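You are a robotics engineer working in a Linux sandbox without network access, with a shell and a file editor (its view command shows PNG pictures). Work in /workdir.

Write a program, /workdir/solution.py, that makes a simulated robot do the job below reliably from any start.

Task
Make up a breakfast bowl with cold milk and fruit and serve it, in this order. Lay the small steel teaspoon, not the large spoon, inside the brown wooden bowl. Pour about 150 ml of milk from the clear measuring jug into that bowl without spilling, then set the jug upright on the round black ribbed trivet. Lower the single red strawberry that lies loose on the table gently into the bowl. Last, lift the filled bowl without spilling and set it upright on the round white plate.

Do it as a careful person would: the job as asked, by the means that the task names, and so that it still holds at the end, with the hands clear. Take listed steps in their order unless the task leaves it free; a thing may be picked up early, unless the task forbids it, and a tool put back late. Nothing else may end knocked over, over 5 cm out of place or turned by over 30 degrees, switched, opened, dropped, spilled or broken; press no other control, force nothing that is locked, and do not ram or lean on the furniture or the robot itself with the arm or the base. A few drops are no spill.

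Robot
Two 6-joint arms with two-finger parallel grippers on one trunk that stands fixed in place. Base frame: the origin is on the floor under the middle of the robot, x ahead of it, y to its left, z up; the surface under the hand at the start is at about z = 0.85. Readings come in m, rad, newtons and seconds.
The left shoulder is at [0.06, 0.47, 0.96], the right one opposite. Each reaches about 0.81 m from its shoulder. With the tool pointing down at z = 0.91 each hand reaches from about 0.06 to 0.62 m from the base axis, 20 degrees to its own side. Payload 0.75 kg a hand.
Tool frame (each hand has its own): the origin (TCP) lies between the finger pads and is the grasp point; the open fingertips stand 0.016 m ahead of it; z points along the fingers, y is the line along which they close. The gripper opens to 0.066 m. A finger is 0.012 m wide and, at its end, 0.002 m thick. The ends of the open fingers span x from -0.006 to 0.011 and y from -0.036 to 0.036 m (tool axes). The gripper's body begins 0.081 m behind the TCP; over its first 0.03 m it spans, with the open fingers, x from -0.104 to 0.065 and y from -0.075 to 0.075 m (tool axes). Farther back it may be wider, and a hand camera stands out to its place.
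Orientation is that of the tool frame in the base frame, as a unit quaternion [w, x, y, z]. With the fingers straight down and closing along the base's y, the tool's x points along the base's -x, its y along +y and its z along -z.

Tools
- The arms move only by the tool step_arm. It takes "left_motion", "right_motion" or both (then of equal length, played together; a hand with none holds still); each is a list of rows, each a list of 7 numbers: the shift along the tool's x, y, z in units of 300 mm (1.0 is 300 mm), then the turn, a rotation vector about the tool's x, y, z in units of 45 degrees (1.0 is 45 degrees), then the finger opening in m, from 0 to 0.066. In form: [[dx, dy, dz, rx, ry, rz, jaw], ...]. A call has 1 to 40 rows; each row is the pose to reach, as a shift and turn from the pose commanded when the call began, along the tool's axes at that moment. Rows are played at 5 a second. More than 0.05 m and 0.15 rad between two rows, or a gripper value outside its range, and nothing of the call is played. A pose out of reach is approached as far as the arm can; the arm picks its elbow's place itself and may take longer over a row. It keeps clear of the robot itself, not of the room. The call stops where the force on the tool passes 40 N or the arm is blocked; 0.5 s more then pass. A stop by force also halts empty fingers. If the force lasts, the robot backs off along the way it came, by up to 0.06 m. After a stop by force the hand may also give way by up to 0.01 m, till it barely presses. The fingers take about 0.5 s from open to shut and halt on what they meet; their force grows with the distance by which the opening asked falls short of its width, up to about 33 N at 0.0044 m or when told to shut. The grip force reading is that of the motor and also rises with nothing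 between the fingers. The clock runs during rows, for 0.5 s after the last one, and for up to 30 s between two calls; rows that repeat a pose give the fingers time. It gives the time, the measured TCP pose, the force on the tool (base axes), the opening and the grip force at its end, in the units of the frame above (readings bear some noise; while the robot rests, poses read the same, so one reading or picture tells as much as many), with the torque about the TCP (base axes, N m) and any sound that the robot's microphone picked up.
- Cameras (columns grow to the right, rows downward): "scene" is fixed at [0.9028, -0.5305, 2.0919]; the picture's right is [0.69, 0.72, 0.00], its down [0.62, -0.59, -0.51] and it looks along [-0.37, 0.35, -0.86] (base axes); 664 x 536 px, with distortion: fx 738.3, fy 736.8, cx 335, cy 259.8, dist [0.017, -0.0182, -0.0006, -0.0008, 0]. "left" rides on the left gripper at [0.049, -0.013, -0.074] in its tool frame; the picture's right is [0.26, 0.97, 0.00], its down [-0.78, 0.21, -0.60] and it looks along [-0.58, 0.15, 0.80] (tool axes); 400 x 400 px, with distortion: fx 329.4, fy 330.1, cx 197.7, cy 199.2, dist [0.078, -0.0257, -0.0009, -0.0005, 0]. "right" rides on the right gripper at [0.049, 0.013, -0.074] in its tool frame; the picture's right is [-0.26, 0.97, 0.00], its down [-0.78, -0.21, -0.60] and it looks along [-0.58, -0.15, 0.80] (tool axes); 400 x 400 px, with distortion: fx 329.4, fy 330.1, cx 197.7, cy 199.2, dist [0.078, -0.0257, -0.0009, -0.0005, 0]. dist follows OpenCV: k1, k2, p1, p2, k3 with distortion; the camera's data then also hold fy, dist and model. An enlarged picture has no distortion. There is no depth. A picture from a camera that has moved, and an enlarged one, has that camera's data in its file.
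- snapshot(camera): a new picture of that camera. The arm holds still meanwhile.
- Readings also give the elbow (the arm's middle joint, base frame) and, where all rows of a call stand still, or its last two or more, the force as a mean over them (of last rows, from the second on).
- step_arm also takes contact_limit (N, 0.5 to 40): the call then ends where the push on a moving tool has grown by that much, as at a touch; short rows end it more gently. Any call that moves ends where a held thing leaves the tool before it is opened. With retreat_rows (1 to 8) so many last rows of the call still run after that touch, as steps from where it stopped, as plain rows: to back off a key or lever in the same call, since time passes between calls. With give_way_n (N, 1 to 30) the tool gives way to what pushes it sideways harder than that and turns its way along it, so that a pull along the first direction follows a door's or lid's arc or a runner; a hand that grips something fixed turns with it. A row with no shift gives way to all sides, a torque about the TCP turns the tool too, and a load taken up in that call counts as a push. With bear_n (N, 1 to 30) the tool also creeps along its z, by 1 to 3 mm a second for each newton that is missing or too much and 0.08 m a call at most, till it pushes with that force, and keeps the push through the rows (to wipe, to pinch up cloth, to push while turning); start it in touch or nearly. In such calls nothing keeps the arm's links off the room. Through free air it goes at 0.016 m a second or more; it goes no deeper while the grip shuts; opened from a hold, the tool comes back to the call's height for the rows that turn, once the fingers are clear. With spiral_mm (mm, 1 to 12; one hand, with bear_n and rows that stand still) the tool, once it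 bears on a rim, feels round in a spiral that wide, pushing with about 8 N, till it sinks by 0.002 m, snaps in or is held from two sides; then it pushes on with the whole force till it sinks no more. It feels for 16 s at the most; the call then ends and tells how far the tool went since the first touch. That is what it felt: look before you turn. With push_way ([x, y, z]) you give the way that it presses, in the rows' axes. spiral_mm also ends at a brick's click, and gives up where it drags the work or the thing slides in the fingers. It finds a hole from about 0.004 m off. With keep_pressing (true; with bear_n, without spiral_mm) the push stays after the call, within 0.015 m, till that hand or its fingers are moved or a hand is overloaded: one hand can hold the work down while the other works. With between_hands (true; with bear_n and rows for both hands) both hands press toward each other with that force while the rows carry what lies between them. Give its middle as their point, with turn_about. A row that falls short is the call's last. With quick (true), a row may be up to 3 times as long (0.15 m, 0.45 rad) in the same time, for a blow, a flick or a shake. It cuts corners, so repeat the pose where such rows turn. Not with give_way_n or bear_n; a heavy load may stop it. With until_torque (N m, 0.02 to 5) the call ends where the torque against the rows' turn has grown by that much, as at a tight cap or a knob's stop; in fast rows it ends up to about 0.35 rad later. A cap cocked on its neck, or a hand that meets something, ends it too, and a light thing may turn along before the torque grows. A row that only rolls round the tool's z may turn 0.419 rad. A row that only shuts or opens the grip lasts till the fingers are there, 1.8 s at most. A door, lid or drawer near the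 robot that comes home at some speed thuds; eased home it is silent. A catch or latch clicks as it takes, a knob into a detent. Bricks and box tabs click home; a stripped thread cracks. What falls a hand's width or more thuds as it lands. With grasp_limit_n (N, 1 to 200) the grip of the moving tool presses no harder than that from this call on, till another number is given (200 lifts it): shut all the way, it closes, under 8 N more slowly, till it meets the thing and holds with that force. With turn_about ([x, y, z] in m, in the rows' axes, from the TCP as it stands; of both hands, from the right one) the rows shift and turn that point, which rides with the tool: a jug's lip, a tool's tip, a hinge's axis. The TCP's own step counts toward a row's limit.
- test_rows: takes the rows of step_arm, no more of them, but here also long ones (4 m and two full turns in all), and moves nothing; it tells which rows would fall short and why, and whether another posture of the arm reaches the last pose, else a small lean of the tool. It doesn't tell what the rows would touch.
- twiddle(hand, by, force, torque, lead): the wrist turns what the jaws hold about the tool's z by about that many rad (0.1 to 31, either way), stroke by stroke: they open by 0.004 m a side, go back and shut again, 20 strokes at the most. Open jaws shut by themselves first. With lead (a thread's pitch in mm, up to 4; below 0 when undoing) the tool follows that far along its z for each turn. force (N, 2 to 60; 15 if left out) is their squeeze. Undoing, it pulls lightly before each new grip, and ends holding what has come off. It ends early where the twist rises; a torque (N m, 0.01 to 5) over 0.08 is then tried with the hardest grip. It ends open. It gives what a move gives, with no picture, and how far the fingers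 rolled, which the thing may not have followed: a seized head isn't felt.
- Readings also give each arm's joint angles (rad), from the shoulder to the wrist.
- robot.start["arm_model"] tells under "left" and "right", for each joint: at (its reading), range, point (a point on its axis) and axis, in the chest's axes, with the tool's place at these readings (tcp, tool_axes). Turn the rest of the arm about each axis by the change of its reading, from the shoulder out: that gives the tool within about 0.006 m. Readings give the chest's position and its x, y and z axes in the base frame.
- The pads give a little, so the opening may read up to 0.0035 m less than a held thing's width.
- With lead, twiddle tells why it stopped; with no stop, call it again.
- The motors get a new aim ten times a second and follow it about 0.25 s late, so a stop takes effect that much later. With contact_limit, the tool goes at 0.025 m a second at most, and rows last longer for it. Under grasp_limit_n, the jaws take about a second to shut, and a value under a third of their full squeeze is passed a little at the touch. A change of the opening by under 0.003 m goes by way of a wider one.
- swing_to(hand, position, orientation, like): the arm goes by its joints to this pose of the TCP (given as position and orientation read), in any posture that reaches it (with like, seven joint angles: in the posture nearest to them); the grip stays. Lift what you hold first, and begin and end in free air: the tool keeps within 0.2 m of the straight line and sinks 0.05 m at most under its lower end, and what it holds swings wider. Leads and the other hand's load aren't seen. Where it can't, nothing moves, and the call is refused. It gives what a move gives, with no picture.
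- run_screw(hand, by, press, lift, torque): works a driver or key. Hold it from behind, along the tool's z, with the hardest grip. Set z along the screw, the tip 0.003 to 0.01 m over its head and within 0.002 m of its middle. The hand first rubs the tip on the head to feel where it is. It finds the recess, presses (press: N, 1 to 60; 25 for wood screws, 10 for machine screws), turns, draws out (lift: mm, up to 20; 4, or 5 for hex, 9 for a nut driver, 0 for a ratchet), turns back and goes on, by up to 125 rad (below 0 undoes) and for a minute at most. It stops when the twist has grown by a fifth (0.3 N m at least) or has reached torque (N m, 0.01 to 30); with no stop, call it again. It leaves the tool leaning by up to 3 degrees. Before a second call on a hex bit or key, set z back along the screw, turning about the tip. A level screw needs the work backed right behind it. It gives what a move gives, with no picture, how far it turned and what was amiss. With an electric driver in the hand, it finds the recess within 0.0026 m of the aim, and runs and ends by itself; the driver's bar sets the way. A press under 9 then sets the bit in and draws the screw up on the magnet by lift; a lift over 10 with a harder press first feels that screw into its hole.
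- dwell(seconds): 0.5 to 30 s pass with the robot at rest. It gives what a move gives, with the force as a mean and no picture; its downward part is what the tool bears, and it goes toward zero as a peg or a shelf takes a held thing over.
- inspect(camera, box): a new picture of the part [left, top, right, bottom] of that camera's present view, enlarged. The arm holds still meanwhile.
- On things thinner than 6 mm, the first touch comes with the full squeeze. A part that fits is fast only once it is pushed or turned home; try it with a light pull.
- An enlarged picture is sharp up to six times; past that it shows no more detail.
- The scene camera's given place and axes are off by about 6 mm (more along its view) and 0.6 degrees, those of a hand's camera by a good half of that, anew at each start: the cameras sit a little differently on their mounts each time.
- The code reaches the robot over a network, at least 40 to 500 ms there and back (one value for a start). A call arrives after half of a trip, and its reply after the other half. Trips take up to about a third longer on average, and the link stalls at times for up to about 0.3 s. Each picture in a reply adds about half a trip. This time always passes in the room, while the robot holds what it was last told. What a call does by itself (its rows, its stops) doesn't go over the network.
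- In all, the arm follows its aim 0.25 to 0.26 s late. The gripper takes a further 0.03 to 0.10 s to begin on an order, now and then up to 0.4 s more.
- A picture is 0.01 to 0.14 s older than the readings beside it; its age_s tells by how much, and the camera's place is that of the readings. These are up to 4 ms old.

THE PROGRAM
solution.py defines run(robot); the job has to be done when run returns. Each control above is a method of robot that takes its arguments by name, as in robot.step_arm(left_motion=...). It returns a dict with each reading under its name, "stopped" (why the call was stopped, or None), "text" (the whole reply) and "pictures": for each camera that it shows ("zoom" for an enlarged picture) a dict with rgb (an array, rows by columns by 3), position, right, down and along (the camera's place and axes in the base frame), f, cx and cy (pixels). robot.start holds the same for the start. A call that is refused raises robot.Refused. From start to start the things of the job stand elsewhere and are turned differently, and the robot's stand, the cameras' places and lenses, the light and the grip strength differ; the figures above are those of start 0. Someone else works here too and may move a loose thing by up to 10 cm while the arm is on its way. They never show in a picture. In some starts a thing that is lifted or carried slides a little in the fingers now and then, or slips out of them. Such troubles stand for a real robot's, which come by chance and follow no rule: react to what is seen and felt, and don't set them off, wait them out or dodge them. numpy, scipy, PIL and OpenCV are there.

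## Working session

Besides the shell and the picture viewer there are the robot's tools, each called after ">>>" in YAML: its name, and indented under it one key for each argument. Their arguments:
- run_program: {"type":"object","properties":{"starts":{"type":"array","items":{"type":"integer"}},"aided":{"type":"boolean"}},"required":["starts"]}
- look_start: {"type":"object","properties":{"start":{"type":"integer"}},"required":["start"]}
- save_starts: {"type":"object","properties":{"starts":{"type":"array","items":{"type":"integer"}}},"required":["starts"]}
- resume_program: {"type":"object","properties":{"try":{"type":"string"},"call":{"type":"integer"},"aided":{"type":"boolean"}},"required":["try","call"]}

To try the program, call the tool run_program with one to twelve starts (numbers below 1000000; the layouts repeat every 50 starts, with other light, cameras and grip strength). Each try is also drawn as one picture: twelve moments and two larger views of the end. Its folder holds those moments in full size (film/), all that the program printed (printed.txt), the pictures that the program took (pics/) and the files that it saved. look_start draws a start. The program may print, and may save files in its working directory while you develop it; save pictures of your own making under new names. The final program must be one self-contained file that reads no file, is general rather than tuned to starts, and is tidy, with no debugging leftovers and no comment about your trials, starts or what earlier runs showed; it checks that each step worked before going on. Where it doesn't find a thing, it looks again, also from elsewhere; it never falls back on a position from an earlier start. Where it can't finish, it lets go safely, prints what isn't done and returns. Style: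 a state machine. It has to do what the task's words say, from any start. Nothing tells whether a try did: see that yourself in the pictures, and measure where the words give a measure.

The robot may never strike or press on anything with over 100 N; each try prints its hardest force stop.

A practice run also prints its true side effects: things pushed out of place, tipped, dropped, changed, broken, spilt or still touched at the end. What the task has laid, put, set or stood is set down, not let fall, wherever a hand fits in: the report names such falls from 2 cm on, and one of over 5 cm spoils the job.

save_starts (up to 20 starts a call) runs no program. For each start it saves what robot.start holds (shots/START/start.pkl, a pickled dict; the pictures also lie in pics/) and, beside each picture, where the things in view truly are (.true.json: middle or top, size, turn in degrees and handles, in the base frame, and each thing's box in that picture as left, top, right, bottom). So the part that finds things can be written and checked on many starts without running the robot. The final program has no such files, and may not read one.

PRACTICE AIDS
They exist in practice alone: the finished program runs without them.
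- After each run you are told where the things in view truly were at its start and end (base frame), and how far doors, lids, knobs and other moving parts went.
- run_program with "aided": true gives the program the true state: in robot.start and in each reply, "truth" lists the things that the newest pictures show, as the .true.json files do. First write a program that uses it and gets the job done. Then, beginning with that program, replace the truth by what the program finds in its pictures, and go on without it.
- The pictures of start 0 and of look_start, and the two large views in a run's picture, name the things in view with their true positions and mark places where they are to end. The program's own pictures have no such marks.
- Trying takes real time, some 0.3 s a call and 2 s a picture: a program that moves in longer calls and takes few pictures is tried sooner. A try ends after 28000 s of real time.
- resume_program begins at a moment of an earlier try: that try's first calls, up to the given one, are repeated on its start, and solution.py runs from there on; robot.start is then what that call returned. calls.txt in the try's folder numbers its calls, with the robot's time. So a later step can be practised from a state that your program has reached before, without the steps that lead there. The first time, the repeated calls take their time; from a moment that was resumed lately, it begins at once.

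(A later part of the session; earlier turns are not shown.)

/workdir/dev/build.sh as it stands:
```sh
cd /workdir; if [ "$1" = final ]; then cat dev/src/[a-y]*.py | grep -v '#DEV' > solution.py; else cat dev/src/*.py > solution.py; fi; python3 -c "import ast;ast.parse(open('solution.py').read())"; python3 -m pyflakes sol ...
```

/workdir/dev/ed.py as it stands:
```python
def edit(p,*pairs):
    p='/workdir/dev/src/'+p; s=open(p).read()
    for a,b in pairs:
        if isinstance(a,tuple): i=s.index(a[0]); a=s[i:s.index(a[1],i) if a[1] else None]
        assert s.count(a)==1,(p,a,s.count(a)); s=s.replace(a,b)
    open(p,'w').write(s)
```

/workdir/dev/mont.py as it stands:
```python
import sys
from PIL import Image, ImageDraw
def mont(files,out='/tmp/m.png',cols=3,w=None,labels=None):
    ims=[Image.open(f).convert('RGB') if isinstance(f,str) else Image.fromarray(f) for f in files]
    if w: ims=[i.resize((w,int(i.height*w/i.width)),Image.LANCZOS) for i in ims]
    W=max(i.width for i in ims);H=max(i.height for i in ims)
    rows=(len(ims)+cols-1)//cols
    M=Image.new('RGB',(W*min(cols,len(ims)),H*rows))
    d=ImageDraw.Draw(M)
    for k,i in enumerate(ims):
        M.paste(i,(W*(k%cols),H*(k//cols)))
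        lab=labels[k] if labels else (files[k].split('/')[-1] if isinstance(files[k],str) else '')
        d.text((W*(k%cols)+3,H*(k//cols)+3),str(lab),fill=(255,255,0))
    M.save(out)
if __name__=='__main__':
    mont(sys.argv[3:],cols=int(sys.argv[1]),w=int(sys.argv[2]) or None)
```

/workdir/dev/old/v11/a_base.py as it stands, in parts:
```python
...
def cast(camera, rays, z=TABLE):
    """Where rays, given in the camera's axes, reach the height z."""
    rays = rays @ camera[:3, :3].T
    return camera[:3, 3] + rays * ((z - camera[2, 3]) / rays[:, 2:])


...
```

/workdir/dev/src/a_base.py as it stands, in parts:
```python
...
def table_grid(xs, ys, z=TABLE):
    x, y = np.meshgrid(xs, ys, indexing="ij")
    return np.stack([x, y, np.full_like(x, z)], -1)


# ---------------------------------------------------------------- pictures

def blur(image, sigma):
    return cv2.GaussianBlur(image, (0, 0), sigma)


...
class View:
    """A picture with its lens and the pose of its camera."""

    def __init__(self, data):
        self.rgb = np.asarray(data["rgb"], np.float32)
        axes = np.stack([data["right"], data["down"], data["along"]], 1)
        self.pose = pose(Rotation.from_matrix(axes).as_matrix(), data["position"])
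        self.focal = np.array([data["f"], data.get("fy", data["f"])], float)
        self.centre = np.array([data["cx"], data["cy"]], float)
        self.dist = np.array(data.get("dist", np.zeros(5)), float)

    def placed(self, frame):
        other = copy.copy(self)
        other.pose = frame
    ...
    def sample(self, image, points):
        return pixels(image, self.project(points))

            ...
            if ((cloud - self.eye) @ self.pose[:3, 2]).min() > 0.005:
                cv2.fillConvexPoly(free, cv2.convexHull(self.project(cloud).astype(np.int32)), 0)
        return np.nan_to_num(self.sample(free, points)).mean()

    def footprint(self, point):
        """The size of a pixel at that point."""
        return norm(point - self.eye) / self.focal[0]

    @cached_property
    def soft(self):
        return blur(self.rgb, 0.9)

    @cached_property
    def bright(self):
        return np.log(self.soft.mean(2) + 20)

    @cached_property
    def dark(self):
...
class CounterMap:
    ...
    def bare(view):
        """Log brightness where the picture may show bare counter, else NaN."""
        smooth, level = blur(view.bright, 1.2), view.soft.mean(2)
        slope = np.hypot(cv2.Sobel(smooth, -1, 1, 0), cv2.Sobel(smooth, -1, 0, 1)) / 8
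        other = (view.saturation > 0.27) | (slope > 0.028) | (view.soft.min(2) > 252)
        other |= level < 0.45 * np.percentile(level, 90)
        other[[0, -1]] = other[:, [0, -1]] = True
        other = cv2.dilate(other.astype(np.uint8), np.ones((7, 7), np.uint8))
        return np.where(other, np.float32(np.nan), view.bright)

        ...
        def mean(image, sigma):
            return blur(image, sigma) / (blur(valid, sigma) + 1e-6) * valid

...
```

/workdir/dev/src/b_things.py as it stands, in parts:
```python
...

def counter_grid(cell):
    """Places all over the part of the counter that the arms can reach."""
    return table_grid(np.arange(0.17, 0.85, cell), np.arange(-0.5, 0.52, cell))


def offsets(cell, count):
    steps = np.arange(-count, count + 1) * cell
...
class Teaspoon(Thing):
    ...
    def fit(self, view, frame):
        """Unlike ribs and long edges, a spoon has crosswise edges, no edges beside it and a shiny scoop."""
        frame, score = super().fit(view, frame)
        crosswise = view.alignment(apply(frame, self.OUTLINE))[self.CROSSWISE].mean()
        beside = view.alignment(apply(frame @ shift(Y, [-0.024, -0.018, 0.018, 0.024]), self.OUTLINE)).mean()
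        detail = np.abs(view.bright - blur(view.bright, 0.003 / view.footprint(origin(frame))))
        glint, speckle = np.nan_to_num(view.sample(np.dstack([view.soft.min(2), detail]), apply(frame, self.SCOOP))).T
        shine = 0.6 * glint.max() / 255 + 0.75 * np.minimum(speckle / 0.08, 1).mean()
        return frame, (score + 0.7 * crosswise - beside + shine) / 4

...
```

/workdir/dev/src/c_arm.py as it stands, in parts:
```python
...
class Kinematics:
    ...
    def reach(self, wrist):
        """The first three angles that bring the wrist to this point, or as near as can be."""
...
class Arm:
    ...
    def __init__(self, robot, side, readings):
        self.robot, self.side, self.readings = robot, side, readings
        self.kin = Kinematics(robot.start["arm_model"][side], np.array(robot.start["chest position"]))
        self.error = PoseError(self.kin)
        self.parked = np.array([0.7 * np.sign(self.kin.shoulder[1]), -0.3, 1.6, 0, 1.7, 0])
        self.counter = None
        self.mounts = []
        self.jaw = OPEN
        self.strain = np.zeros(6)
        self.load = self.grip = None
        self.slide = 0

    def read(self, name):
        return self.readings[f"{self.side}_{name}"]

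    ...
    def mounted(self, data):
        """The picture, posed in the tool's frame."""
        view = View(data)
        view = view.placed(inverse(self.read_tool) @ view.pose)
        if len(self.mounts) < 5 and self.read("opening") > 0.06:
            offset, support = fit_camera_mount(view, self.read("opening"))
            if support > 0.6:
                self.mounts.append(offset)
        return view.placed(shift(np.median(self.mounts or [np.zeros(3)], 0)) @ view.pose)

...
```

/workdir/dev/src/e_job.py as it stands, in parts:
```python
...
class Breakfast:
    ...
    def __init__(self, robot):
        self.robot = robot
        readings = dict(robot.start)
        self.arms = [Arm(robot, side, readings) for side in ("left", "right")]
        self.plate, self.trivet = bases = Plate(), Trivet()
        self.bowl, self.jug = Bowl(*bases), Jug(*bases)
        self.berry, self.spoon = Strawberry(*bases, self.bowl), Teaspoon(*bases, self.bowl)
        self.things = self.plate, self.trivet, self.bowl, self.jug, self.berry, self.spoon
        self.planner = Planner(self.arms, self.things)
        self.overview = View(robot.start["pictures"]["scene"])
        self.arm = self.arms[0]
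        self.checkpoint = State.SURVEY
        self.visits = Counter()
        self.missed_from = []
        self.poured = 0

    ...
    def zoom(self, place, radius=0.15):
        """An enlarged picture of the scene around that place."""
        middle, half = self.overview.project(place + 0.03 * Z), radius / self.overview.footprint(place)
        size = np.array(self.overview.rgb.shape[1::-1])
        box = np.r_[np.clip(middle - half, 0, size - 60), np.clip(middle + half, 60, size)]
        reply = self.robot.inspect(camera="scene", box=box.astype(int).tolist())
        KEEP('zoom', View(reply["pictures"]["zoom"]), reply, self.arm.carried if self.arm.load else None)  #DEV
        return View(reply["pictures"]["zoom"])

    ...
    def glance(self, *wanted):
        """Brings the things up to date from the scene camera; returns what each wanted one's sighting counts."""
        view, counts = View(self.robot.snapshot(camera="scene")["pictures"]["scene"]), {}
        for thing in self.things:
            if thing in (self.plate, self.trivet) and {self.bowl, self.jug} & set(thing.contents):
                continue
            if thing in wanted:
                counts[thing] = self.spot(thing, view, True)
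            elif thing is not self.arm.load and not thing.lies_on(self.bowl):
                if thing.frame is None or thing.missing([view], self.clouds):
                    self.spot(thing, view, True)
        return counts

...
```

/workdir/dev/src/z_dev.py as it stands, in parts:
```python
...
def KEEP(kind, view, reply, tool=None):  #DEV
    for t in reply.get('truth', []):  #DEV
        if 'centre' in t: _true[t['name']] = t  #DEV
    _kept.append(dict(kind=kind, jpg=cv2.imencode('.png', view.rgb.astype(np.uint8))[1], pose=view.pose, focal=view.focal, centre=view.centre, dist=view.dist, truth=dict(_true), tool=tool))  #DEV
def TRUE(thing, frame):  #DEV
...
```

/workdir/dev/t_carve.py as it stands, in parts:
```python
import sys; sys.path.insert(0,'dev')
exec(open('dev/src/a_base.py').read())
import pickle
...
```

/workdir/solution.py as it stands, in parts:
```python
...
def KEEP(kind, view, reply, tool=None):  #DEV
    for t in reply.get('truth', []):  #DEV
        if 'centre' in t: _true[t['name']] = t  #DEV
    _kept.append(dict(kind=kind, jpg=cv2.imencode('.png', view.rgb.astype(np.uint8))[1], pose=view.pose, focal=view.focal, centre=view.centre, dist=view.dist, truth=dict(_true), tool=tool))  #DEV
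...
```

>>> save_starts:
  starts: [1160,1161,1162,1163,1164,1165,1166,1167,1168,1169,1170,1171,1172,1173,1174,1175,1176,1177,1178,1179]

```text
shots/1160: start.pkl, pics/000_scene.true.json, pics/000_right.true.json, pics/000_left.true.json
shots/1161: start.pkl, pics/000_scene.true.json, pics/000_right.true.json, pics/000_left.true.json
shots/1162: start.pkl, pics/000_scene.true.json, pics/000_right.true.json, pics/000_left.true.json
shots/1163: start.pkl, pics/000_scene.true.json, pics/000_right.true.json, pics/000_left.true.json
shots/1164: start.pkl, pics/000_scene.true.json, pics/000_right.true.json, pics/000_left.true.json
shots/1165: start.pkl, pics/000_scene.true.json, pics/000_right.true.json, pics/000_left.true.json
shots/1166: start.pkl, pics/000_scene.true.json, pics/000_right.true.json, pics/000_left.true.json
shots/1167: start.pkl, pics/000_scene.true.json, pics/000_right.true.json, pics/000_left.true.json
shots/1168: start.pkl, pics/000_scene.true.json, pics/000_right.true.json, pics/000_left.true.json
shots/1169: start.pkl, pics/000_scene.true.json, pics/000_right.true.json, pics/000_left.true.json
shots/1170: start.pkl, pics/000_scene.true.json, pics/000_right.true.json, pics/000_left.true.json
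shots/1171: start.pkl, pics/000_scene.true.json, pics/000_right.true.json, pics/000_left.true.json
shots/1172: start.pkl, pics/000_scene.true.json, pics/000_right.true.json, pics/000_left.true.json
shots/1173: start.pkl, pics/000_scene.true.json, pics/000_right.true.json, pics/000_left.true.json
shots/1174: start.pkl, pics/000_scene.true.json, pics/000_right.true.json, pics/000_left.true.json
shots/1175: start.pkl, pics/000_scene.true.json, pics/000_right.true.json, pics/000_left.true.json
shots/1176: start.pkl, pics/000_scene.true.json, pics/000_right.true.json, pics/000_left.true.json
shots/1177: start.pkl, pics/000_scene.true.json, pics/000_right.true.json, pics/000_left.true.json
shots/1178: start.pkl, pics/000_scene.true.json, pics/000_right.true.json, pics/000_left.true.json
shots/1179: start.pkl, pics/000_scene.true.json, pics/000_right.true.json, pics/000_left.true.json
```

>>> save_starts:
  starts: [1180,1181,1182,1183,1184,1185,1186,1187,1188,1189,1190,1191,1192,1193,1194,1195,1196,1197,1198,1199]

```text
shots/1180: start.pkl, pics/000_scene.true.json, pics/000_right.true.json, pics/000_left.true.json
shots/1181: start.pkl, pics/000_scene.true.json, pics/000_right.true.json, pics/000_left.true.json
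shots/1182: start.pkl, pics/000_scene.true.json, pics/000_right.true.json, pics/000_left.true.json
shots/1183: start.pkl, pics/000_scene.true.json, pics/000_right.true.json, pics/000_left.true.json
shots/1184: start.pkl, pics/000_scene.true.json, pics/000_right.true.json, pics/000_left.true.json
shots/1185: start.pkl, pics/000_scene.true.json, pics/000_right.true.json, pics/000_left.true.json
shots/1186: start.pkl, pics/000_scene.true.json, pics/000_right.true.json, pics/000_left.true.json
shots/1187: start.pkl, pics/000_scene.true.json, pics/000_right.true.json, pics/000_left.true.json
shots/1188: start.pkl, pics/000_scene.true.json, pics/000_right.true.json, pics/000_left.true.json
shots/1189: start.pkl, pics/000_scene.true.json, pics/000_right.true.json, pics/000_left.true.json
shots/1190: start.pkl, pics/000_scene.true.json, pics/000_right.true.json, pics/000_left.true.json
shots/1191: start.pkl, pics/000_scene.true.json, pics/000_right.true.json, pics/000_left.true.json
shots/1192: start.pkl, pics/000_scene.true.json, pics/000_right.true.json, pics/000_left.true.json
shots/1193: start.pkl, pics/000_scene.true.json, pics/000_right.true.json, pics/000_left.true.json
shots/1194: start.pkl, pics/000_scene.true.json, pics/000_right.true.json, pics/000_left.true.json
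shots/1195: start.pkl, pics/000_scene.true.json, pics/000_right.true.json, pics/000_left.true.json
shots/1196: start.pkl, pics/000_scene.true.json, pics/000_right.true.json, pics/000_left.true.json
shots/1197: start.pkl, pics/000_scene.true.json, pics/000_right.true.json, pics/000_left.true.json
shots/1198: start.pkl, pics/000_scene.true.json, pics/000_right.true.json, pics/000_left.true.json
shots/1199: start.pkl, pics/000_scene.true.json, pics/000_right.true.json, pics/000_left.true.json
```

```bash
cd /workdir && cat > dev/t_cast.py <<'EOF'
exec(open('/workdir/dev/env.py').read())
import os
rows=[]
for s in sorted(map(int,os.listdir('shots'))):
    S=pickle.load(open(f'shots/{s}/start.pkl','rb'))
    for c in ('scene','left','right'):
        v=View(S['pictures'][c])
        G=table_grid(np.arange(.2,.8,.01),np.arange(-.5,.5,.01))
        g=v.rgb.mean(2)
        col=v.sample(np.dstack([v.soft,np.abs(g-blur(g,1))]),G).reshape(-1,4)
        col=col[np.isfinite(col[:,0])]
        lv=col[:,:3].mean(1); col=col[(lv>0.6*np.percentile(lv,80))]
        m=np.median(col,0); noise=m[3]; m=m[:3]
        e1=np.hypot(*np.gradient(blur(g,.5))); e2=np.hypot(*np.gradient(blur(g,2.)))
        sharp=np.percentile(e1,99.5)/np.percentile(e2,99.5)
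        rows.append(dict(s=s,c=c,m=m,sat=(m.max()-m.min())/(m.max()+10),lum=m.mean(),noise=noise,sharp=sharp,clip=(col[:,:3].min(1)>250).mean()))
pickle.dump(rows,open('dev/cast.pkl','wb'))
for c in (('scene',),('left','right')):
    R=[r for r in rows if r['c'] in c]; print(c,len(R))
    for k,sg in (('sat',-1),('lum',1),('lum',-1),('noise',-1),('sharp',1),('clip',-1)):
        R.sort(key=lambda r:sg*r[k]); print('  ',k,'median %.2f:'%np.median([r[k] for r in R]),' '.join('%d%s=%.2f'%(r['s'],r['c'][0],r[k]) for r in R[:12]))
EOF
python3 dev/t_cast.py
```

```text
('scene',) 265
   sat median 0.03: 213s=0.35 1041s=0.15 12s=0.14 41s=0.14 1072s=0.13 1054s=0.12 1064s=0.12 1104s=0.12 1084s=0.12 1108s=0.12 1034s=0.12 5s=0.11
   lum median 162.77: 1117s=96.81 1049s=116.11 213s=126.41 1145s=128.83 1191s=132.79 1048s=136.43 0s=137.89 10s=138.11 1096s=138.97 128s=139.42 1041s=139.68 221s=140.58
   lum median 162.77: 203s=251.98 4s=214.78 47s=199.33 1012s=198.31 1088s=196.84 34s=196.66 48s=195.98 1059s=193.09 222s=192.31 1133s=191.43 212s=190.79 1009s=190.73
   noise median 0.95: 1195s=1.64 1108s=1.58 1100s=1.56 1028s=1.55 35s=1.55 24s=1.52 1063s=1.50 1151s=1.50 45s=1.48 1153s=1.45 1031s=1.44 18s=1.42
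   sharp median 2.19: 1062s=1.81 1198s=1.86 40s=1.88 1149s=1.88 1199s=1.89 1162s=1.89 1124s=1.90 7s=1.90 1008s=1.90 1148s=1.92 37s=1.94 12s=1.95
   clip median 0.00: 203s=0.50 4s=0.09 34s=0.02 47s=0.02 1012s=0.02 1088s=0.01 39s=0.01 1093s=0.01 1s=0.01 1059s=0.01 8s=0.01 1009s=0.01
('left', 'right') 530
   sat median 0.03: 1134l=0.20 1033l=0.19 1192l=0.18 1065r=0.16 1103r=0.14 1091l=0.14 12r=0.14 1059l=0.14 1056l=0.14 1176l=0.14 26r=0.13 1111l=0.12
   lum median 166.87: 1067r=113.08 1165l=124.57 1123r=124.72 1047r=126.85 41r=129.72 1003r=130.32 1196r=130.89 1028l=132.93 1150l=133.35 1168l=133.90 41l=134.20 1179l=134.38
   lum median 166.87: 138l=219.05 1079l=215.78 1017l=215.45 1007l=215.02 1111l=214.67 1082l=211.77 48r=211.03 1021l=207.60 1089l=206.66 1146r=206.52 26l=206.34 1172l=206.13
   noise median 0.84: 214l=1.55 1014l=1.50 34r=1.49 1111l=1.48 1181r=1.48 1157l=1.48 47l=1.47 1140r=1.46 30l=1.45 0l=1.45 39r=1.44 1178l=1.43
   sharp median 2.06: 1106l=1.61 1113l=1.62 1033l=1.64 1047l=1.65 1089l=1.66 1154l=1.66 1104l=1.66 44l=1.66 1186l=1.67 37l=1.67 40l=1.67 43l=1.67
   clip median 0.00: 1005r=0.17 1059r=0.14 1146r=0.09 1121r=0.07 138l=0.07 48r=0.05 1017l=0.03 1156r=0.02 1007l=0.02 1093r=0.02 1097r=0.02 47r=0.02
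```

```bash
cd /workdir && cat dev/mont.py; python3 - <<'EOF'
exec(open('/workdir/dev/env.py').read())
L='1117s 1049s 203s 213s 1062s 1195s 1134l 1033l 1067r 138l 1106l 1005r'.split()
ims=[pickle.load(open(f'shots/{a[:-1]}/start.pkl','rb'))['pictures'][dict(s='scene',l='left',r='right')[a[-1]]]['rgb'] for a in L]
mont([np.array(i,np.uint8) for i in ims],cols=4,w=420,labels=L)
EOF
```

```text
import sys
from PIL import Image, ImageDraw
def mont(files,out='/tmp/m.png',cols=3,w=None,labels=None):
    ims=[Image.open(f).convert('RGB') if isinstance(f,str) else Image.fromarray(f) for f in files]
    if w: ims=[i.resize((w,int(i.height*w/i.width)),Image.LANCZOS) for i in ims]
    W=max(i.width for i in ims);H=max(i.height for i in ims)
    rows=(len(ims)+cols-1)//cols
    M=Image.new('RGB',(W*min(cols,len(ims)),H*rows))
    d=ImageDraw.Draw(M)
    for k,i in enumerate(ims):
        M.paste(i,(W*(k%cols),H*(k//cols)))
        lab=labels[k] if labels else (files[k].split('/')[-1] if isinstance(files[k],str) else '')
        d.text((W*(k%cols)+3,H*(k//cols)+3),str(lab),fill=(255,255,0))
    M.save(out)
if __name__=='__main__':
    mont(sys.argv[3:],cols=int(sys.argv[1]),w=int(sys.argv[2]) or None)
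```

View /tmp/m.png

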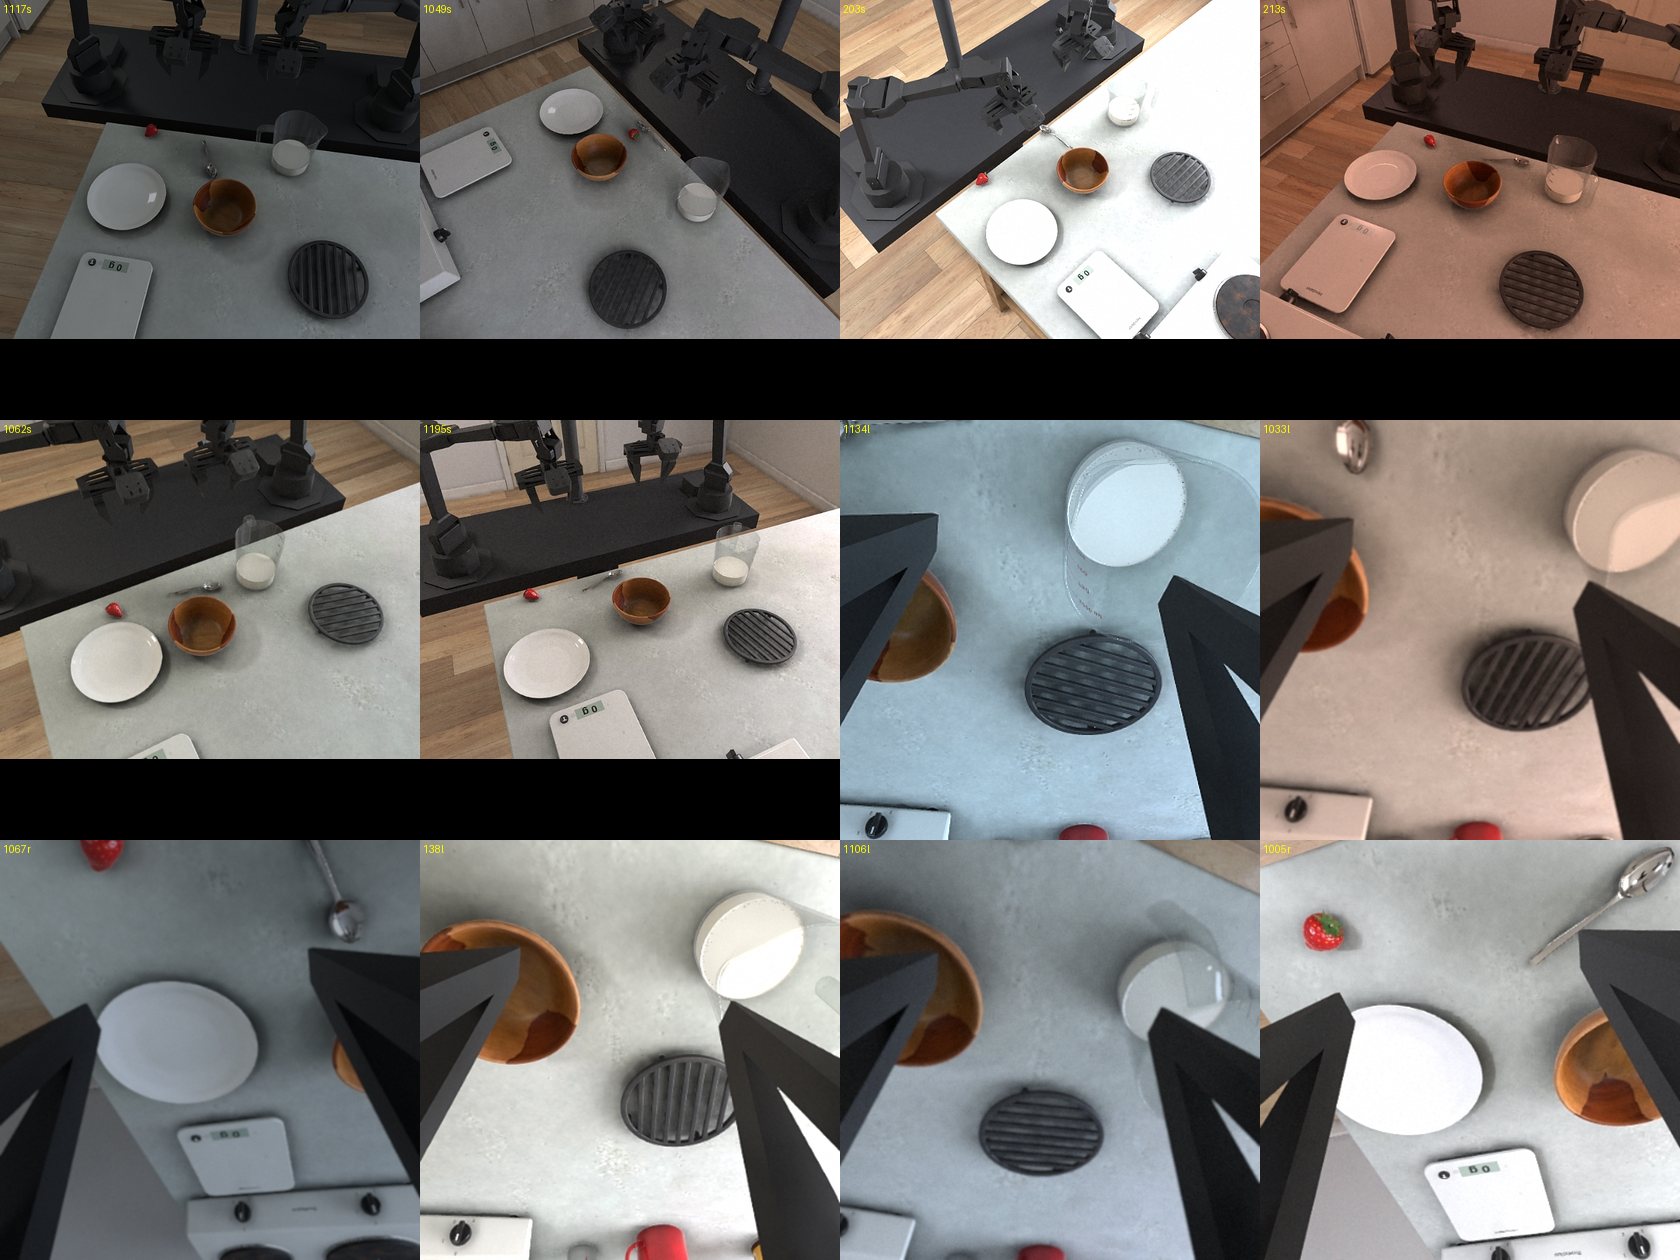

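```bash
cd /workdir && python3 - <<'EOF'
exec(open('dev/ed.py').read())
edit('a_base.py',
('''    """A picture with its lens and the pose of its camera."""

    def __init__(self, data):
        self.rgb = np.asarray(data["rgb"], np.float32)
''','''    """A picture, each colour scaled by its gain, with its lens and the pose of its camera."""

    def __init__(self, data, gains=1):
        self.rgb = np.minimum(np.float32(data["rgb"]) * np.float32(gains), 255)
'''),
('''    @cached_property
    def soft(self):''','''    def balance(self):
        """The gains that make the counter a neutral grey that is not too dim."""
        colours = self.sample(self.soft, counter_grid(0.01).reshape(-1, 3))
        levels = colours.mean(1)
        colour = np.median(colours[levels > 0.6 * np.nanpercentile(levels, 80)], 0)
        return max(150, *colour) / colour

    @cached_property
    def soft(self):'''),
('''    return np.stack([x, y, np.full_like(x, z)], -1)
''','''    return np.stack([x, y, np.full_like(x, z)], -1)


def counter_grid(cell):
    """Places all over the part of the counter that the arms can reach."""
    return table_grid(np.arange(0.17, 0.85, cell), np.arange(-0.5, 0.52, cell))
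'''))
edit('b_things.py',('''def counter_grid(cell):
    """Places all over the part of the counter that the arms can reach."""
    return table_grid(np.arange(0.17, 0.85, cell), np.arange(-0.5, 0.52, cell))


''',''))
edit('c_arm.py',('''        self.counter = None
''','''        self.gains = View(robot.start["pictures"][side]).balance()
        self.counter = None
'''),("        view = View(data)\n","        view = View(data, self.gains)\n"))
edit('e_job.py',('''        self.arm = self.arms[0]
''','''        self.gains = self.overview.balance()
        self.arm = self.arms[0]
'''),
('''KEEP('zoom', View(reply["pictures"]["zoom"]),''','''KEEP('zoom', View(reply["pictures"]["zoom"], self.gains),'''),
('''        return View(reply["pictures"]["zoom"])''','''        return View(reply["pictures"]["zoom"], self.gains)'''),
('''View(self.robot.snapshot(camera="scene")["pictures"]["scene"]), {}''','''View(self.robot.snapshot(camera="scene")["pictures"]["scene"], self.gains), {}'''))
EOF
sh dev/build.sh; grep -n "View(" solution.py; python3 - <<'EOF'
exec(open('/workdir/dev/env.py').read())
L='1117s 1049s 203s 213s 12s 4s 1134l 1033l 1067r 138l 26r 1111l'.split()
ims=[]
for a in L:
    d=pickle.load(open(f'shots/{a[:-1]}/start.pkl','rb'))['pictures'][dict(s='scene',l='left',r='right')[a[-1]]]
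    g=View(d).balance(); v=View(d,g); print(a,g,v.rgb.dtype,(View(d).soft.min(2)>252).mean(),(v.soft.min(2)>252).mean()); ims.append(v.rgb.astype(np.uint8))
mont(ims,cols=4,w=380,labels=L)
EOF
```

```text
1766 solution.py
888:        self.gains = View(robot.start["pictures"][side]).balance()
934:        view = View(data, self.gains)
1315:        self.overview = View(robot.start["pictures"]["scene"])
1500:        KEEP('zoom', View(reply["pictures"]["zoom"], self.gains), reply, self.arm.carried if self.arm.load else None)  #DEV
1501:        return View(reply["pictures"]["zoom"], self.gains)
1528:        view, counts = View(self.robot.snapshot(camera="scene")["pictures"]["scene"], self.gains), {}
1117s [1.598 1.522 1.528] float32 0.0 1.4048732242402446e-05
1049s [1.289 1.283 1.285] float32 0.0 0.0
203s [1.008 1.    1.001] float32 0.2773641206617515 0.2896314736558173
213s [1.    1.346 1.587] float32 0.0 2.8097464484804892e-05
12s [1.    1.056 1.171] float32 0.0 0.0025203425642869987
4s [1.067 1.029 1.   ] float32 0.03077234310375832 0.08052733321345082
1134l [1.266 1.084 1.   ] float32 0.0 7.5e-05
1033l [1.    1.142 1.248] float32 0.0 0.0006375
1067r [1.427 1.317 1.26 ] float32 0.0 0.0
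138l [1.008 1.    1.025] float32 0.03309375 0.03875
26r [1.162 1.085 1.   ] float32 0.00015625 0.04830625
1111l [1.    1.087 1.147] float32 0.0016125 0.07933125
```

View /tmp/m.png

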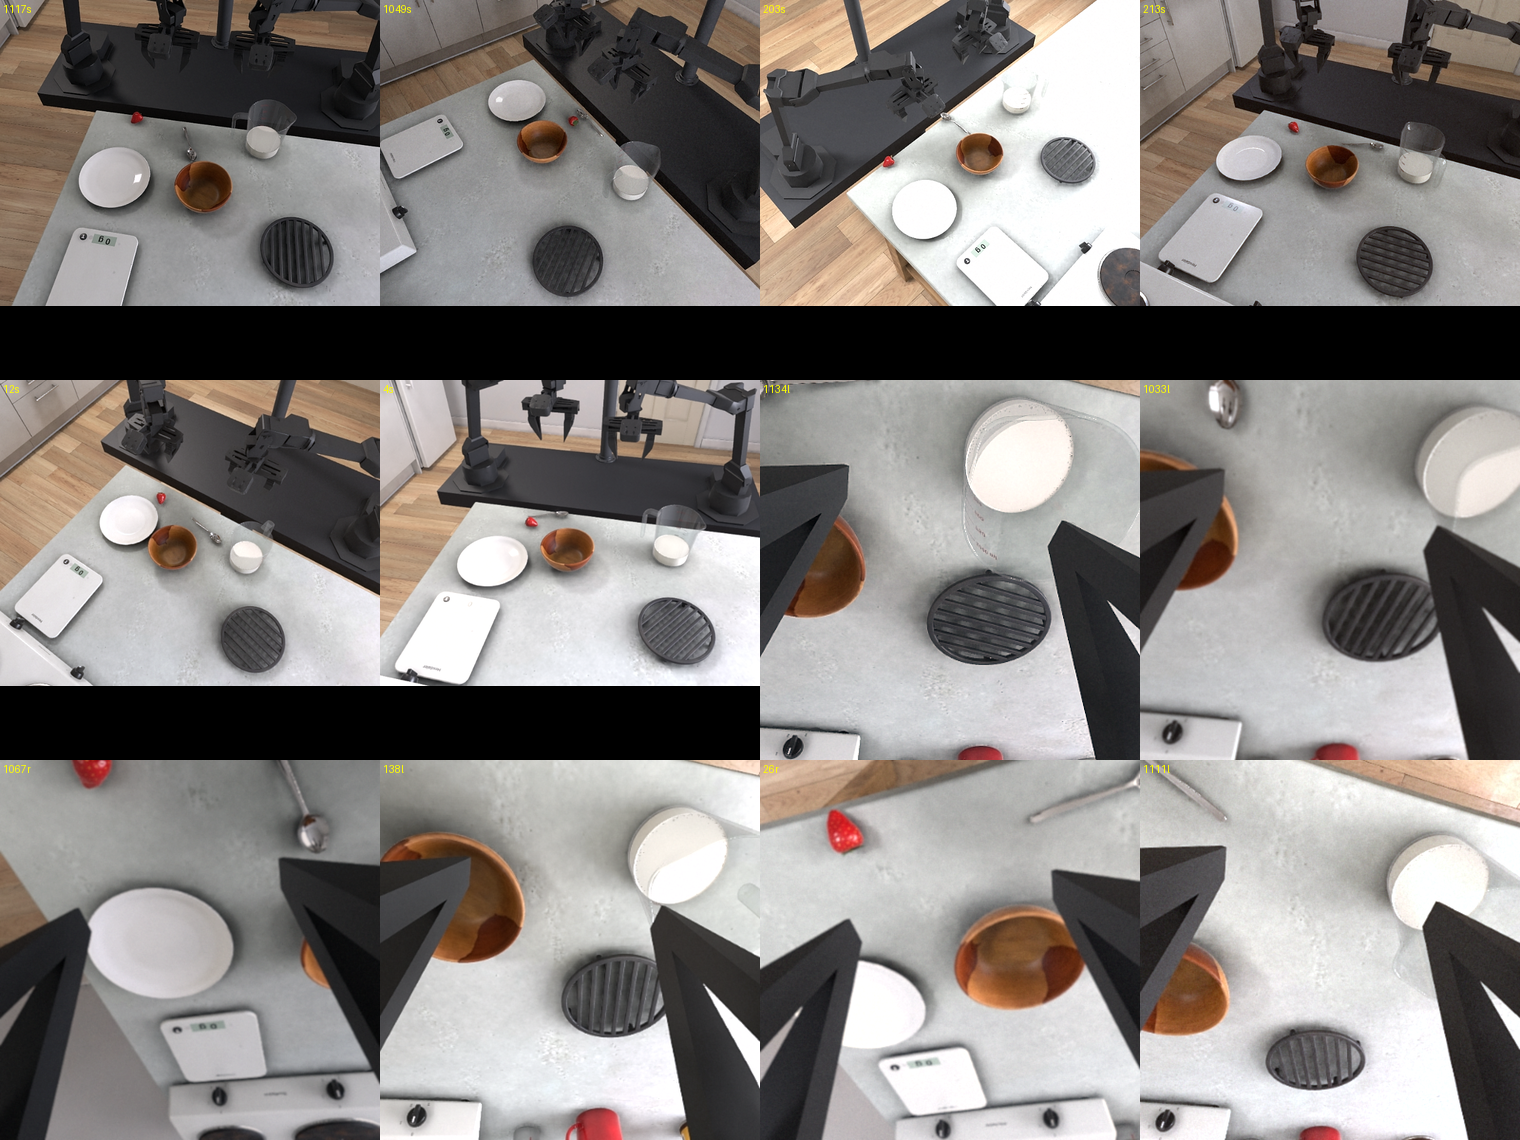

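```bash
cd /workdir && python3 - <<'EOF'
exec(open('dev/ed.py').read())
edit('a_base.py',
('''        self.rgb = np.minimum(np.float32(data["rgb"]) * np.float32(gains), 255)
''','''        self.gains = np.float32(gains)
        self.rgb = np.float32(data["rgb"]) * self.gains
'''),
("return max(150, *colour) / colour","return max(colour.mean(), 150) / colour"),
("(view.soft.min(2) > 252)","((view.soft / view.gains).min(2) > 252)"))
edit('b_things.py',("0.6 * glint.max() / 255 +","0.6 * min(glint.max() / 255, 1) +"))
edit('z_dev.py',("view.rgb.astype(np.uint8))[1],","view.rgb.clip(0, 255).astype(np.uint8))[1], gains=view.gains,"))
EOF
sh dev/build.sh
```

```text
1767 solution.py
```

>>> run_program:
  starts: [213,1117,1049,1134,1033,1067,1106,1111,1005,1062,1195,1059]
  aided: true

```text
start 213: the program ran to its end; ended at 503 s after 340 calls; force stops 0; side effects: none; picture: runs/034_start213/film.png
truly, at the start (base frame, m): teaspoon middle [0.278, -0.015, 0.857], turned 104.0 degrees; wooden bowl middle [0.445, -0.053, 0.882], turned 43.0 degrees; measuring jug middle [0.338, 0.181, 0.922], turned 48.0 degrees; trivet top [0.64, 0.19, 0.868], turned -86.0 degrees; strawberry middle [0.295, -0.258, 0.863], turned -117.0 degrees; side plate middle [0.482, -0.317, 0.86], turned -48.0 degrees
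truly, at the end (base frame, m): teaspoon middle [0.51, -0.326, 0.899], turned 141.0 degrees; wooden bowl middle [0.488, -0.318, 0.888], turned 38.0 degrees; measuring jug middle [0.633, 0.205, 0.94], turned 89.0 degrees; trivet top [0.64, 0.19, 0.868], turned -86.0 degrees; strawberry middle [0.463, -0.33, 0.882], turned 19.0 degrees; side plate middle [0.482, -0.317, 0.86], turned -48.0 degrees
truly, parts that move: kitchen scale tare button slides from 0 (shut) to 2 (open) mm: -0 at the start, -0 to -0 on the way, -0 at the end; left hot plate heat dial turns from 210 (shut) to 0 (open) degrees: 210 at the start, 210 to 210 on the way, 210 at the end; right hot plate heat dial turns from 210 (shut) to 0 (open) degrees: 210 at the start, 210 to 210 on the way, 210 at the end
While trying to pick up the teaspoon: the teaspoon is no longer where it was.
Breakfast is served, with about 159 ml of milk.

start 1117: the program ran to its end; ended at 431 s after 295 calls; force stops 0; side effects: none; picture: runs/034_start1117/film.png
truly, at the start (base frame, m): teaspoon middle [0.319, -0.044, 0.857], turned 21.0 degrees; wooden bowl middle [0.488, 0.025, 0.882], turned -91.0 degrees; measuring jug middle [0.29, 0.163, 0.922], turned -87.0 degrees; trivet top [0.609, 0.279, 0.868], turned 3.0 degrees; strawberry middle [0.254, -0.227, 0.863], turned 141.0 degrees; side plate middle [0.477, -0.229, 0.86], turned 106.0 degrees
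truly, at the end (base frame, m): teaspoon middle [0.504, -0.213, 0.901], turned -145.0 degrees; wooden bowl middle [0.479, -0.229, 0.888], turned -111.0 degrees; measuring jug middle [0.608, 0.259, 0.94], turned -104.0 degrees; trivet top [0.609, 0.279, 0.868], turned 3.0 degrees; strawberry middle [0.457, -0.251, 0.88], turned 40.0 degrees; side plate middle [0.477, -0.229, 0.86], turned 106.0 degrees
truly, parts that move: kitchen scale tare button slides from 0 (shut) to 2 (open) mm: -0 at the start, -0 to -0 on the way, -0 at the end; left hot plate heat dial turns from 210 (shut) to 0 (open) degrees: 210 at the start, 210 to 210 on the way, 210 at the end
While trying to set the bowl on the plate: the wooden bowl slid in the fingers.
Breakfast is served, with about 151 ml of milk.

start 1049: the program ran to its end; ended at 369 s after 285 calls; force stops 0; side effects: none; picture: runs/034_start1049/film.png
truly, at the start (base frame, m): teaspoon middle [0.251, -0.02, 0.857], turned -90.0 degrees; wooden bowl middle [0.442, -0.017, 0.882], turned -5.0 degrees; measuring jug middle [0.317, 0.24, 0.922], turned -3.0 degrees; trivet top [0.579, 0.316, 0.868], turned 31.0 degrees; strawberry middle [0.297, -0.061, 0.863], turned 89.0 degrees; side plate middle [0.405, -0.244, 0.86], turned 21.0 degrees
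truly, at the end (base frame, m): teaspoon middle [0.429, -0.225, 0.9], turned -175.0 degrees; wooden bowl middle [0.404, -0.236, 0.888], turned -12.0 degrees; measuring jug middle [0.59, 0.33, 0.94], turned 62.0 degrees; trivet top [0.579, 0.316, 0.868], turned 31.0 degrees; strawberry middle [0.387, -0.265, 0.877], turned 129.0 degrees; side plate middle [0.405, -0.244, 0.86], turned 22.0 degrees
truly, parts that move: kitchen scale tare button slides from 0 (shut) to 2 (open) mm: -0 at the start, -0 to -0 on the way, -0 at the end; left hot plate heat dial turns from 210 (shut) to 0 (open) degrees: 210 at the start, 210 to 210 on the way, 210 at the end; dial turns from 0 (shut) to 355 (open) degrees: 0 at the start, 0 to 0 on the way, 0 at the end
Breakfast is served, with about 155 ml of milk.

start 1134: the program ran to its end; ended at 406 s after 287 calls; force stops 0; side effects: none; picture: runs/034_start1134/film.png
truly, at the start (base frame, m): teaspoon middle [0.28, -0.011, 0.857], turned -74.0 degrees; wooden bowl middle [0.446, -0.011, 0.882], turned -10.0 degrees; measuring jug middle [0.309, 0.211, 0.922], turned 52.0 degrees; trivet top [0.535, 0.24, 0.868], turned -98.0 degrees; strawberry middle [0.251, -0.206, 0.863], turned 163.0 degrees; side plate middle [0.426, -0.319, 0.86], turned -120.0 degrees; trivet middle [0.535, 0.24, 0.859], turned -98.0 degrees
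truly, at the end (base frame, m): teaspoon middle [0.432, -0.288, 0.9], turned -101.0 degrees; wooden bowl middle [0.427, -0.315, 0.888], turned -38.0 degrees; measuring jug middle [0.549, 0.253, 0.94], turned 64.0 degrees; trivet top [0.535, 0.24, 0.868], turned -98.0 degrees; strawberry middle [0.417, -0.344, 0.88], turned 80.0 degrees; side plate middle [0.426, -0.319, 0.86], turned -120.0 degrees
truly, parts that move: kitchen scale tare button slides from 0 (shut) to 2 (open) mm: -0 at the start, -0 to -0 on the way, -0 at the end; left hot plate heat dial turns from 210 (shut) to 0 (open) degrees: 210 at the start, 210 to 210 on the way, 210 at the end
Breakfast is served, with about 151 ml of milk.

start 1033: the program ran to its end; ended at 469 s after 331 calls; force stops 0; side effects: none; picture: runs/034_start1033/film.png
truly, at the start (base frame, m): teaspoon middle [0.282, 0.102, 0.857], turned 2.0 degrees; wooden bowl middle [0.45, 0.057, 0.882], turned -90.0 degrees; measuring jug middle [0.325, 0.362, 0.922], turned 72.0 degrees; trivet top [0.561, 0.346, 0.868], turned 176.0 degrees; strawberry middle [0.296, -0.075, 0.863], turned -19.0 degrees; side plate middle [0.463, -0.151, 0.86], turned 7.0 degrees; trivet middle [0.561, 0.346, 0.859], turned 176.0 degrees
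truly, at the end (base frame, m): teaspoon middle [0.452, -0.183, 0.901], turned 44.0 degrees; wooden bowl middle [0.461, -0.148, 0.888], turned -104.0 degrees; measuring jug middle [0.587, 0.335, 0.94], turned 44.0 degrees; trivet top [0.561, 0.346, 0.868], turned 176.0 degrees; strawberry middle [0.452, -0.131, 0.877], turned 29.0 degrees; side plate middle [0.463, -0.151, 0.86], turned 7.0 degrees
truly, parts that move: kitchen scale tare button slides from 0 (shut) to 2 (open) mm: -0 at the start, -0 to -0 on the way, -0 at the end; left hot plate heat dial turns from 210 (shut) to 0 (open) degrees: 210 at the start, 210 to 210 on the way, 210 at the end; dial turns from 0 (shut) to 355 (open) degrees: 0 at the start, 0 to 0 on the way, 0 at the end; right hot plate heat dial turns from 210 (shut) to 0 (open) degrees: 210 at the start, 210 to 210 on the way, 210 at the end
While trying to lay the teaspoon in the bowl: the teaspoon slipped out of the fingers.
While trying to pour the milk: the jug slid in the fingers.
Breakfast is served, with about 159 ml of milk.

start 1067: the program ran to its end; ended at 495 s after 316 calls; force stops 0; side effects: none; picture: runs/034_start1067/film.png
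truly, at the start (base frame, m): teaspoon middle [0.319, -0.044, 0.857], turned 21.0 degrees; wooden bowl middle [0.488, 0.025, 0.882], turned -91.0 degrees; measuring jug middle [0.29, 0.163, 0.922], turned -87.0 degrees; trivet top [0.609, 0.279, 0.868], turned 3.0 degrees; strawberry middle [0.254, -0.227, 0.863], turned 141.0 degrees; side plate middle [0.477, -0.229, 0.86], turned 106.0 degrees
truly, at the end (base frame, m): teaspoon middle [0.508, -0.205, 0.901], turned -141.0 degrees; wooden bowl middle [0.484, -0.226, 0.888], turned -107.0 degrees; measuring jug middle [0.615, 0.254, 0.94], turned -101.0 degrees; trivet top [0.609, 0.279, 0.868], turned 3.0 degrees; strawberry middle [0.461, -0.246, 0.88], turned 43.0 degrees; side plate middle [0.477, -0.229, 0.86], turned 106.0 degrees
truly, parts that move: kitchen scale tare button slides from 0 (shut) to 2 (open) mm: -0 at the start, -0 to -0 on the way, -0 at the end; left hot plate heat dial turns from 210 (shut) to 0 (open) degrees: 210 at the start, 210 to 210 on the way, 210 at the end
While trying to set the bowl on the plate: the wooden bowl slid in the fingers.
Breakfast is served, with about 151 ml of milk.

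start 1106: the program ran to its end; ended at 572 s after 319 calls; force stops 0; side effects: none; picture: runs/034_start1106/film.png
truly, at the start (base frame, m): teaspoon middle [0.269, 0.011, 0.857], turned 114.0 degrees; wooden bowl middle [0.416, 0.0, 0.882], turned -90.0 degrees; measuring jug middle [0.324, 0.24, 0.922], turned -138.0 degrees; trivet top [0.599, 0.207, 0.868], turned 103.0 degrees; strawberry middle [0.248, -0.247, 0.863], turned -96.0 degrees; side plate middle [0.396, -0.2, 0.86], turned -90.0 degrees; trivet middle [0.599, 0.207, 0.859], turned 103.0 degrees
truly, at the end (base frame, m): teaspoon middle [0.386, -0.232, 0.901], turned 73.0 degrees; wooden bowl middle [0.398, -0.201, 0.888], turned -108.0 degrees; measuring jug middle [0.594, 0.187, 0.94], turned -133.0 degrees; trivet top [0.599, 0.207, 0.868], turned 103.0 degrees; strawberry middle [0.41, -0.174, 0.879], turned -112.0 degrees; side plate middle [0.396, -0.2, 0.86], turned -90.0 degrees
truly, parts that move: kitchen scale tare button slides from 0 (shut) to 2 (open) mm: -0 at the start, -0 to -0 on the way, -0 at the end; left hot plate heat dial turns from 210 (shut) to 0 (open) degrees: 210 at the start, 210 to 210 on the way, 210 at the end
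While trying to pick up the teaspoon: the teaspoon is no longer where it was.
Breakfast is served, with about 153 ml of milk.

start 1111: the program ran to its end; ended at 477 s after 354 calls; force stops 0; side effects: spilled 8 ml or g; something was spilt; teaspoon was let fall 3 cm into its place; picture: runs/034_start1111/film.png
truly, at the start (base frame, m): teaspoon middle [0.317, -0.046, 0.857], turned -120.0 degrees; wooden bowl middle [0.561, -0.03, 0.882], turned 178.0 degrees; measuring jug middle [0.347, 0.26, 0.922], turned 117.0 degrees; trivet top [0.731, 0.206, 0.868], turned -161.0 degrees; strawberry middle [0.338, -0.22, 0.863], turned 93.0 degrees; side plate middle [0.509, -0.319, 0.86], turned 85.0 degrees
truly, at the end (base frame, m): teaspoon middle [0.544, -0.303, 0.9], turned -118.0 degrees; wooden bowl middle [0.514, -0.313, 0.888], turned 136.0 degrees; measuring jug middle [0.74, 0.214, 0.94], turned 104.0 degrees; trivet top [0.731, 0.206, 0.868], turned -161.0 degrees; strawberry middle [0.499, -0.339, 0.874], turned 105.0 degrees; side plate middle [0.509, -0.319, 0.86], turned 85.0 degrees
truly, parts that move: kitchen scale tare button slides from 0 (shut) to 2 (open) mm: -0 at the start, -0 to -0 on the way, -0 at the end; left hot plate heat dial turns from 210 (shut) to 0 (open) degrees: 210 at the start, 210 to 210 on the way, 210 at the end; right hot plate heat dial turns from 210 (shut) to 0 (open) degrees: 210 at the start, 210 to 210 on the way, 210 at the end
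While trying to set the bowl on the plate: the wooden bowl slid in the fingers.
While trying to set the bowl on the plate: the wooden bowl slipped out of the fingers.
While trying to set the bowl on the plate: the wooden bowl slid in the fingers.
While trying to set the bowl on the plate: the wooden bowl slid in the fingers.
Breakfast is served, with about 157 ml of milk.

start 1005: the program ran to its end; ended at 424 s after 290 calls; force stops 0; side effects: none; picture: runs/034_start1005/film.png
truly, at the start (base frame, m): teaspoon middle [0.345, -0.006, 0.857], turned 117.0 degrees; wooden bowl middle [0.495, 0.006, 0.882], turned 2.0 degrees; measuring jug middle [0.388, 0.31, 0.922], turned -8.0 degrees; trivet top [0.67, 0.288, 0.868], turned 154.0 degrees; strawberry middle [0.294, -0.257, 0.863], turned 112.0 degrees; side plate middle [0.47, -0.247, 0.86], turned 150.0 degrees
truly, at the end (base frame, m): teaspoon middle [0.484, -0.27, 0.899], turned 117.0 degrees; wooden bowl middle [0.474, -0.248, 0.888], turned -15.0 degrees; measuring jug middle [0.677, 0.303, 0.94], turned 74.0 degrees; trivet top [0.67, 0.288, 0.868], turned 154.0 degrees; strawberry middle [0.5, -0.243, 0.879], turned 100.0 degrees; side plate middle [0.47, -0.247, 0.86], turned 150.0 degrees
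truly, parts that move: kitchen scale tare button slides from 0 (shut) to 2 (open) mm: -0 at the start, -0 to -0 on the way, -0 at the end; left hot plate heat dial turns from 210 (shut) to 0 (open) degrees: 210 at the start, 210 to 210 on the way, 210 at the end; right hot plate heat dial turns from 210 (shut) to 0 (open) degrees: 210 at the start, 210 to 210 on the way, 210 at the end
Breakfast is served, with about 155 ml of milk.

start 1062: the program ran to its end; ended at 414 s after 293 calls; force stops 0; side effects: none; picture: runs/034_start1062/film.png
truly, at the start (base frame, m): teaspoon middle [0.316, 0.003, 0.857], turned 75.0 degrees; wooden bowl middle [0.45, -0.039, 0.882], turned -90.0 degrees; measuring jug middle [0.328, 0.171, 0.922], turned 167.0 degrees; trivet top [0.549, 0.301, 0.868], turned -103.0 degrees; strawberry middle [0.297, -0.201, 0.863], turned -152.0 degrees; side plate middle [0.43, -0.239, 0.86], turned -90.0 degrees; trivet middle [0.549, 0.301, 0.859], turned -103.0 degrees
truly, at the end (base frame, m): teaspoon middle [0.429, -0.211, 0.9], turned -87.0 degrees; wooden bowl middle [0.429, -0.238, 0.888], turned -120.0 degrees; measuring jug middle [0.536, 0.299, 0.94], turned -150.0 degrees; trivet top [0.549, 0.301, 0.868], turned -103.0 degrees; strawberry middle [0.408, -0.253, 0.884], turned -156.0 degrees; side plate middle [0.43, -0.239, 0.86], turned -90.0 degrees
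truly, parts that move: left hot plate heat dial turns from 210 (shut) to 0 (open) degrees: 210 at the start, 210 to 210 on the way, 210 at the end; right hot plate heat dial turns from 210 (shut) to 0 (open) degrees: 210 at the start, 210 to 210 on the way, 210 at the end
Breakfast is served, with about 153 ml of milk.

start 1195: the program ran to its end; ended at 394 s after 302 calls; force stops 0; side effects: none; picture: runs/034_start1195/film.png
truly, at the start (base frame, m): teaspoon middle [0.323, -0.082, 0.857], turned 103.0 degrees; wooden bowl middle [0.483, -0.027, 0.882], turned -107.0 degrees; measuring jug middle [0.438, 0.288, 0.922], turned 144.0 degrees; trivet top [0.684, 0.211, 0.868], turned 12.0 degrees; strawberry middle [0.311, -0.287, 0.863], turned -122.0 degrees; side plate middle [0.555, -0.302, 0.86], turned -94.0 degrees
truly, at the end (base frame, m): teaspoon middle [0.586, -0.311, 0.901], turned 164.0 degrees; wooden bowl middle [0.555, -0.303, 0.888], turned -138.0 degrees; measuring jug middle [0.68, 0.224, 0.94], turned 105.0 degrees; trivet top [0.684, 0.211, 0.868], turned 12.0 degrees; strawberry middle [0.513, -0.306, 0.881], turned -7.0 degrees; side plate middle [0.555, -0.302, 0.86], turned -94.0 degrees
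truly, parts that move: kitchen scale tare button slides from 0 (shut) to 2 (open) mm: -0 at the start, -0 to -0 on the way, -0 at the end; left hot plate heat dial turns from 210 (shut) to 0 (open) degrees: 210 at the start, 210 to 210 on the way, 210 at the end
Breakfast is served, with about 155 ml of milk.

start 1059: the program ran to its end; ended at 405 s after 294 calls; force stops 0; side effects: none; picture: runs/034_start1059/film.png
truly, at the start (base frame, m): teaspoon middle [0.311, -0.078, 0.857], turned -100.0 degrees; wooden bowl middle [0.514, -0.011, 0.882], turned -123.0 degrees; measuring jug middle [0.359, 0.206, 0.922], turned 22.0 degrees; trivet top [0.612, 0.286, 0.868], turned -163.0 degrees; strawberry middle [0.305, -0.262, 0.863], turned 76.0 degrees; side plate middle [0.512, -0.282, 0.86], turned 166.0 degrees
truly, at the end (base frame, m): teaspoon middle [0.531, -0.262, 0.899], turned -149.0 degrees; wooden bowl middle [0.513, -0.276, 0.888], turned -148.0 degrees; measuring jug middle [0.602, 0.291, 0.94], turned 117.0 degrees; trivet top [0.612, 0.286, 0.868], turned -163.0 degrees; strawberry middle [0.486, -0.294, 0.881], turned 30.0 degrees; side plate middle [0.512, -0.282, 0.86], turned 166.0 degrees
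truly, parts that move: kitchen scale tare button slides from 0 (shut) to 2 (open) mm: -0 at the start, -0 to -0 on the way, -0 at the end; left hot plate heat dial turns from 210 (shut) to 0 (open) degrees: 210 at the start, 210 to 210 on the way, 210 at the end
Breakfast is served, with about 144 ml of milk.
```

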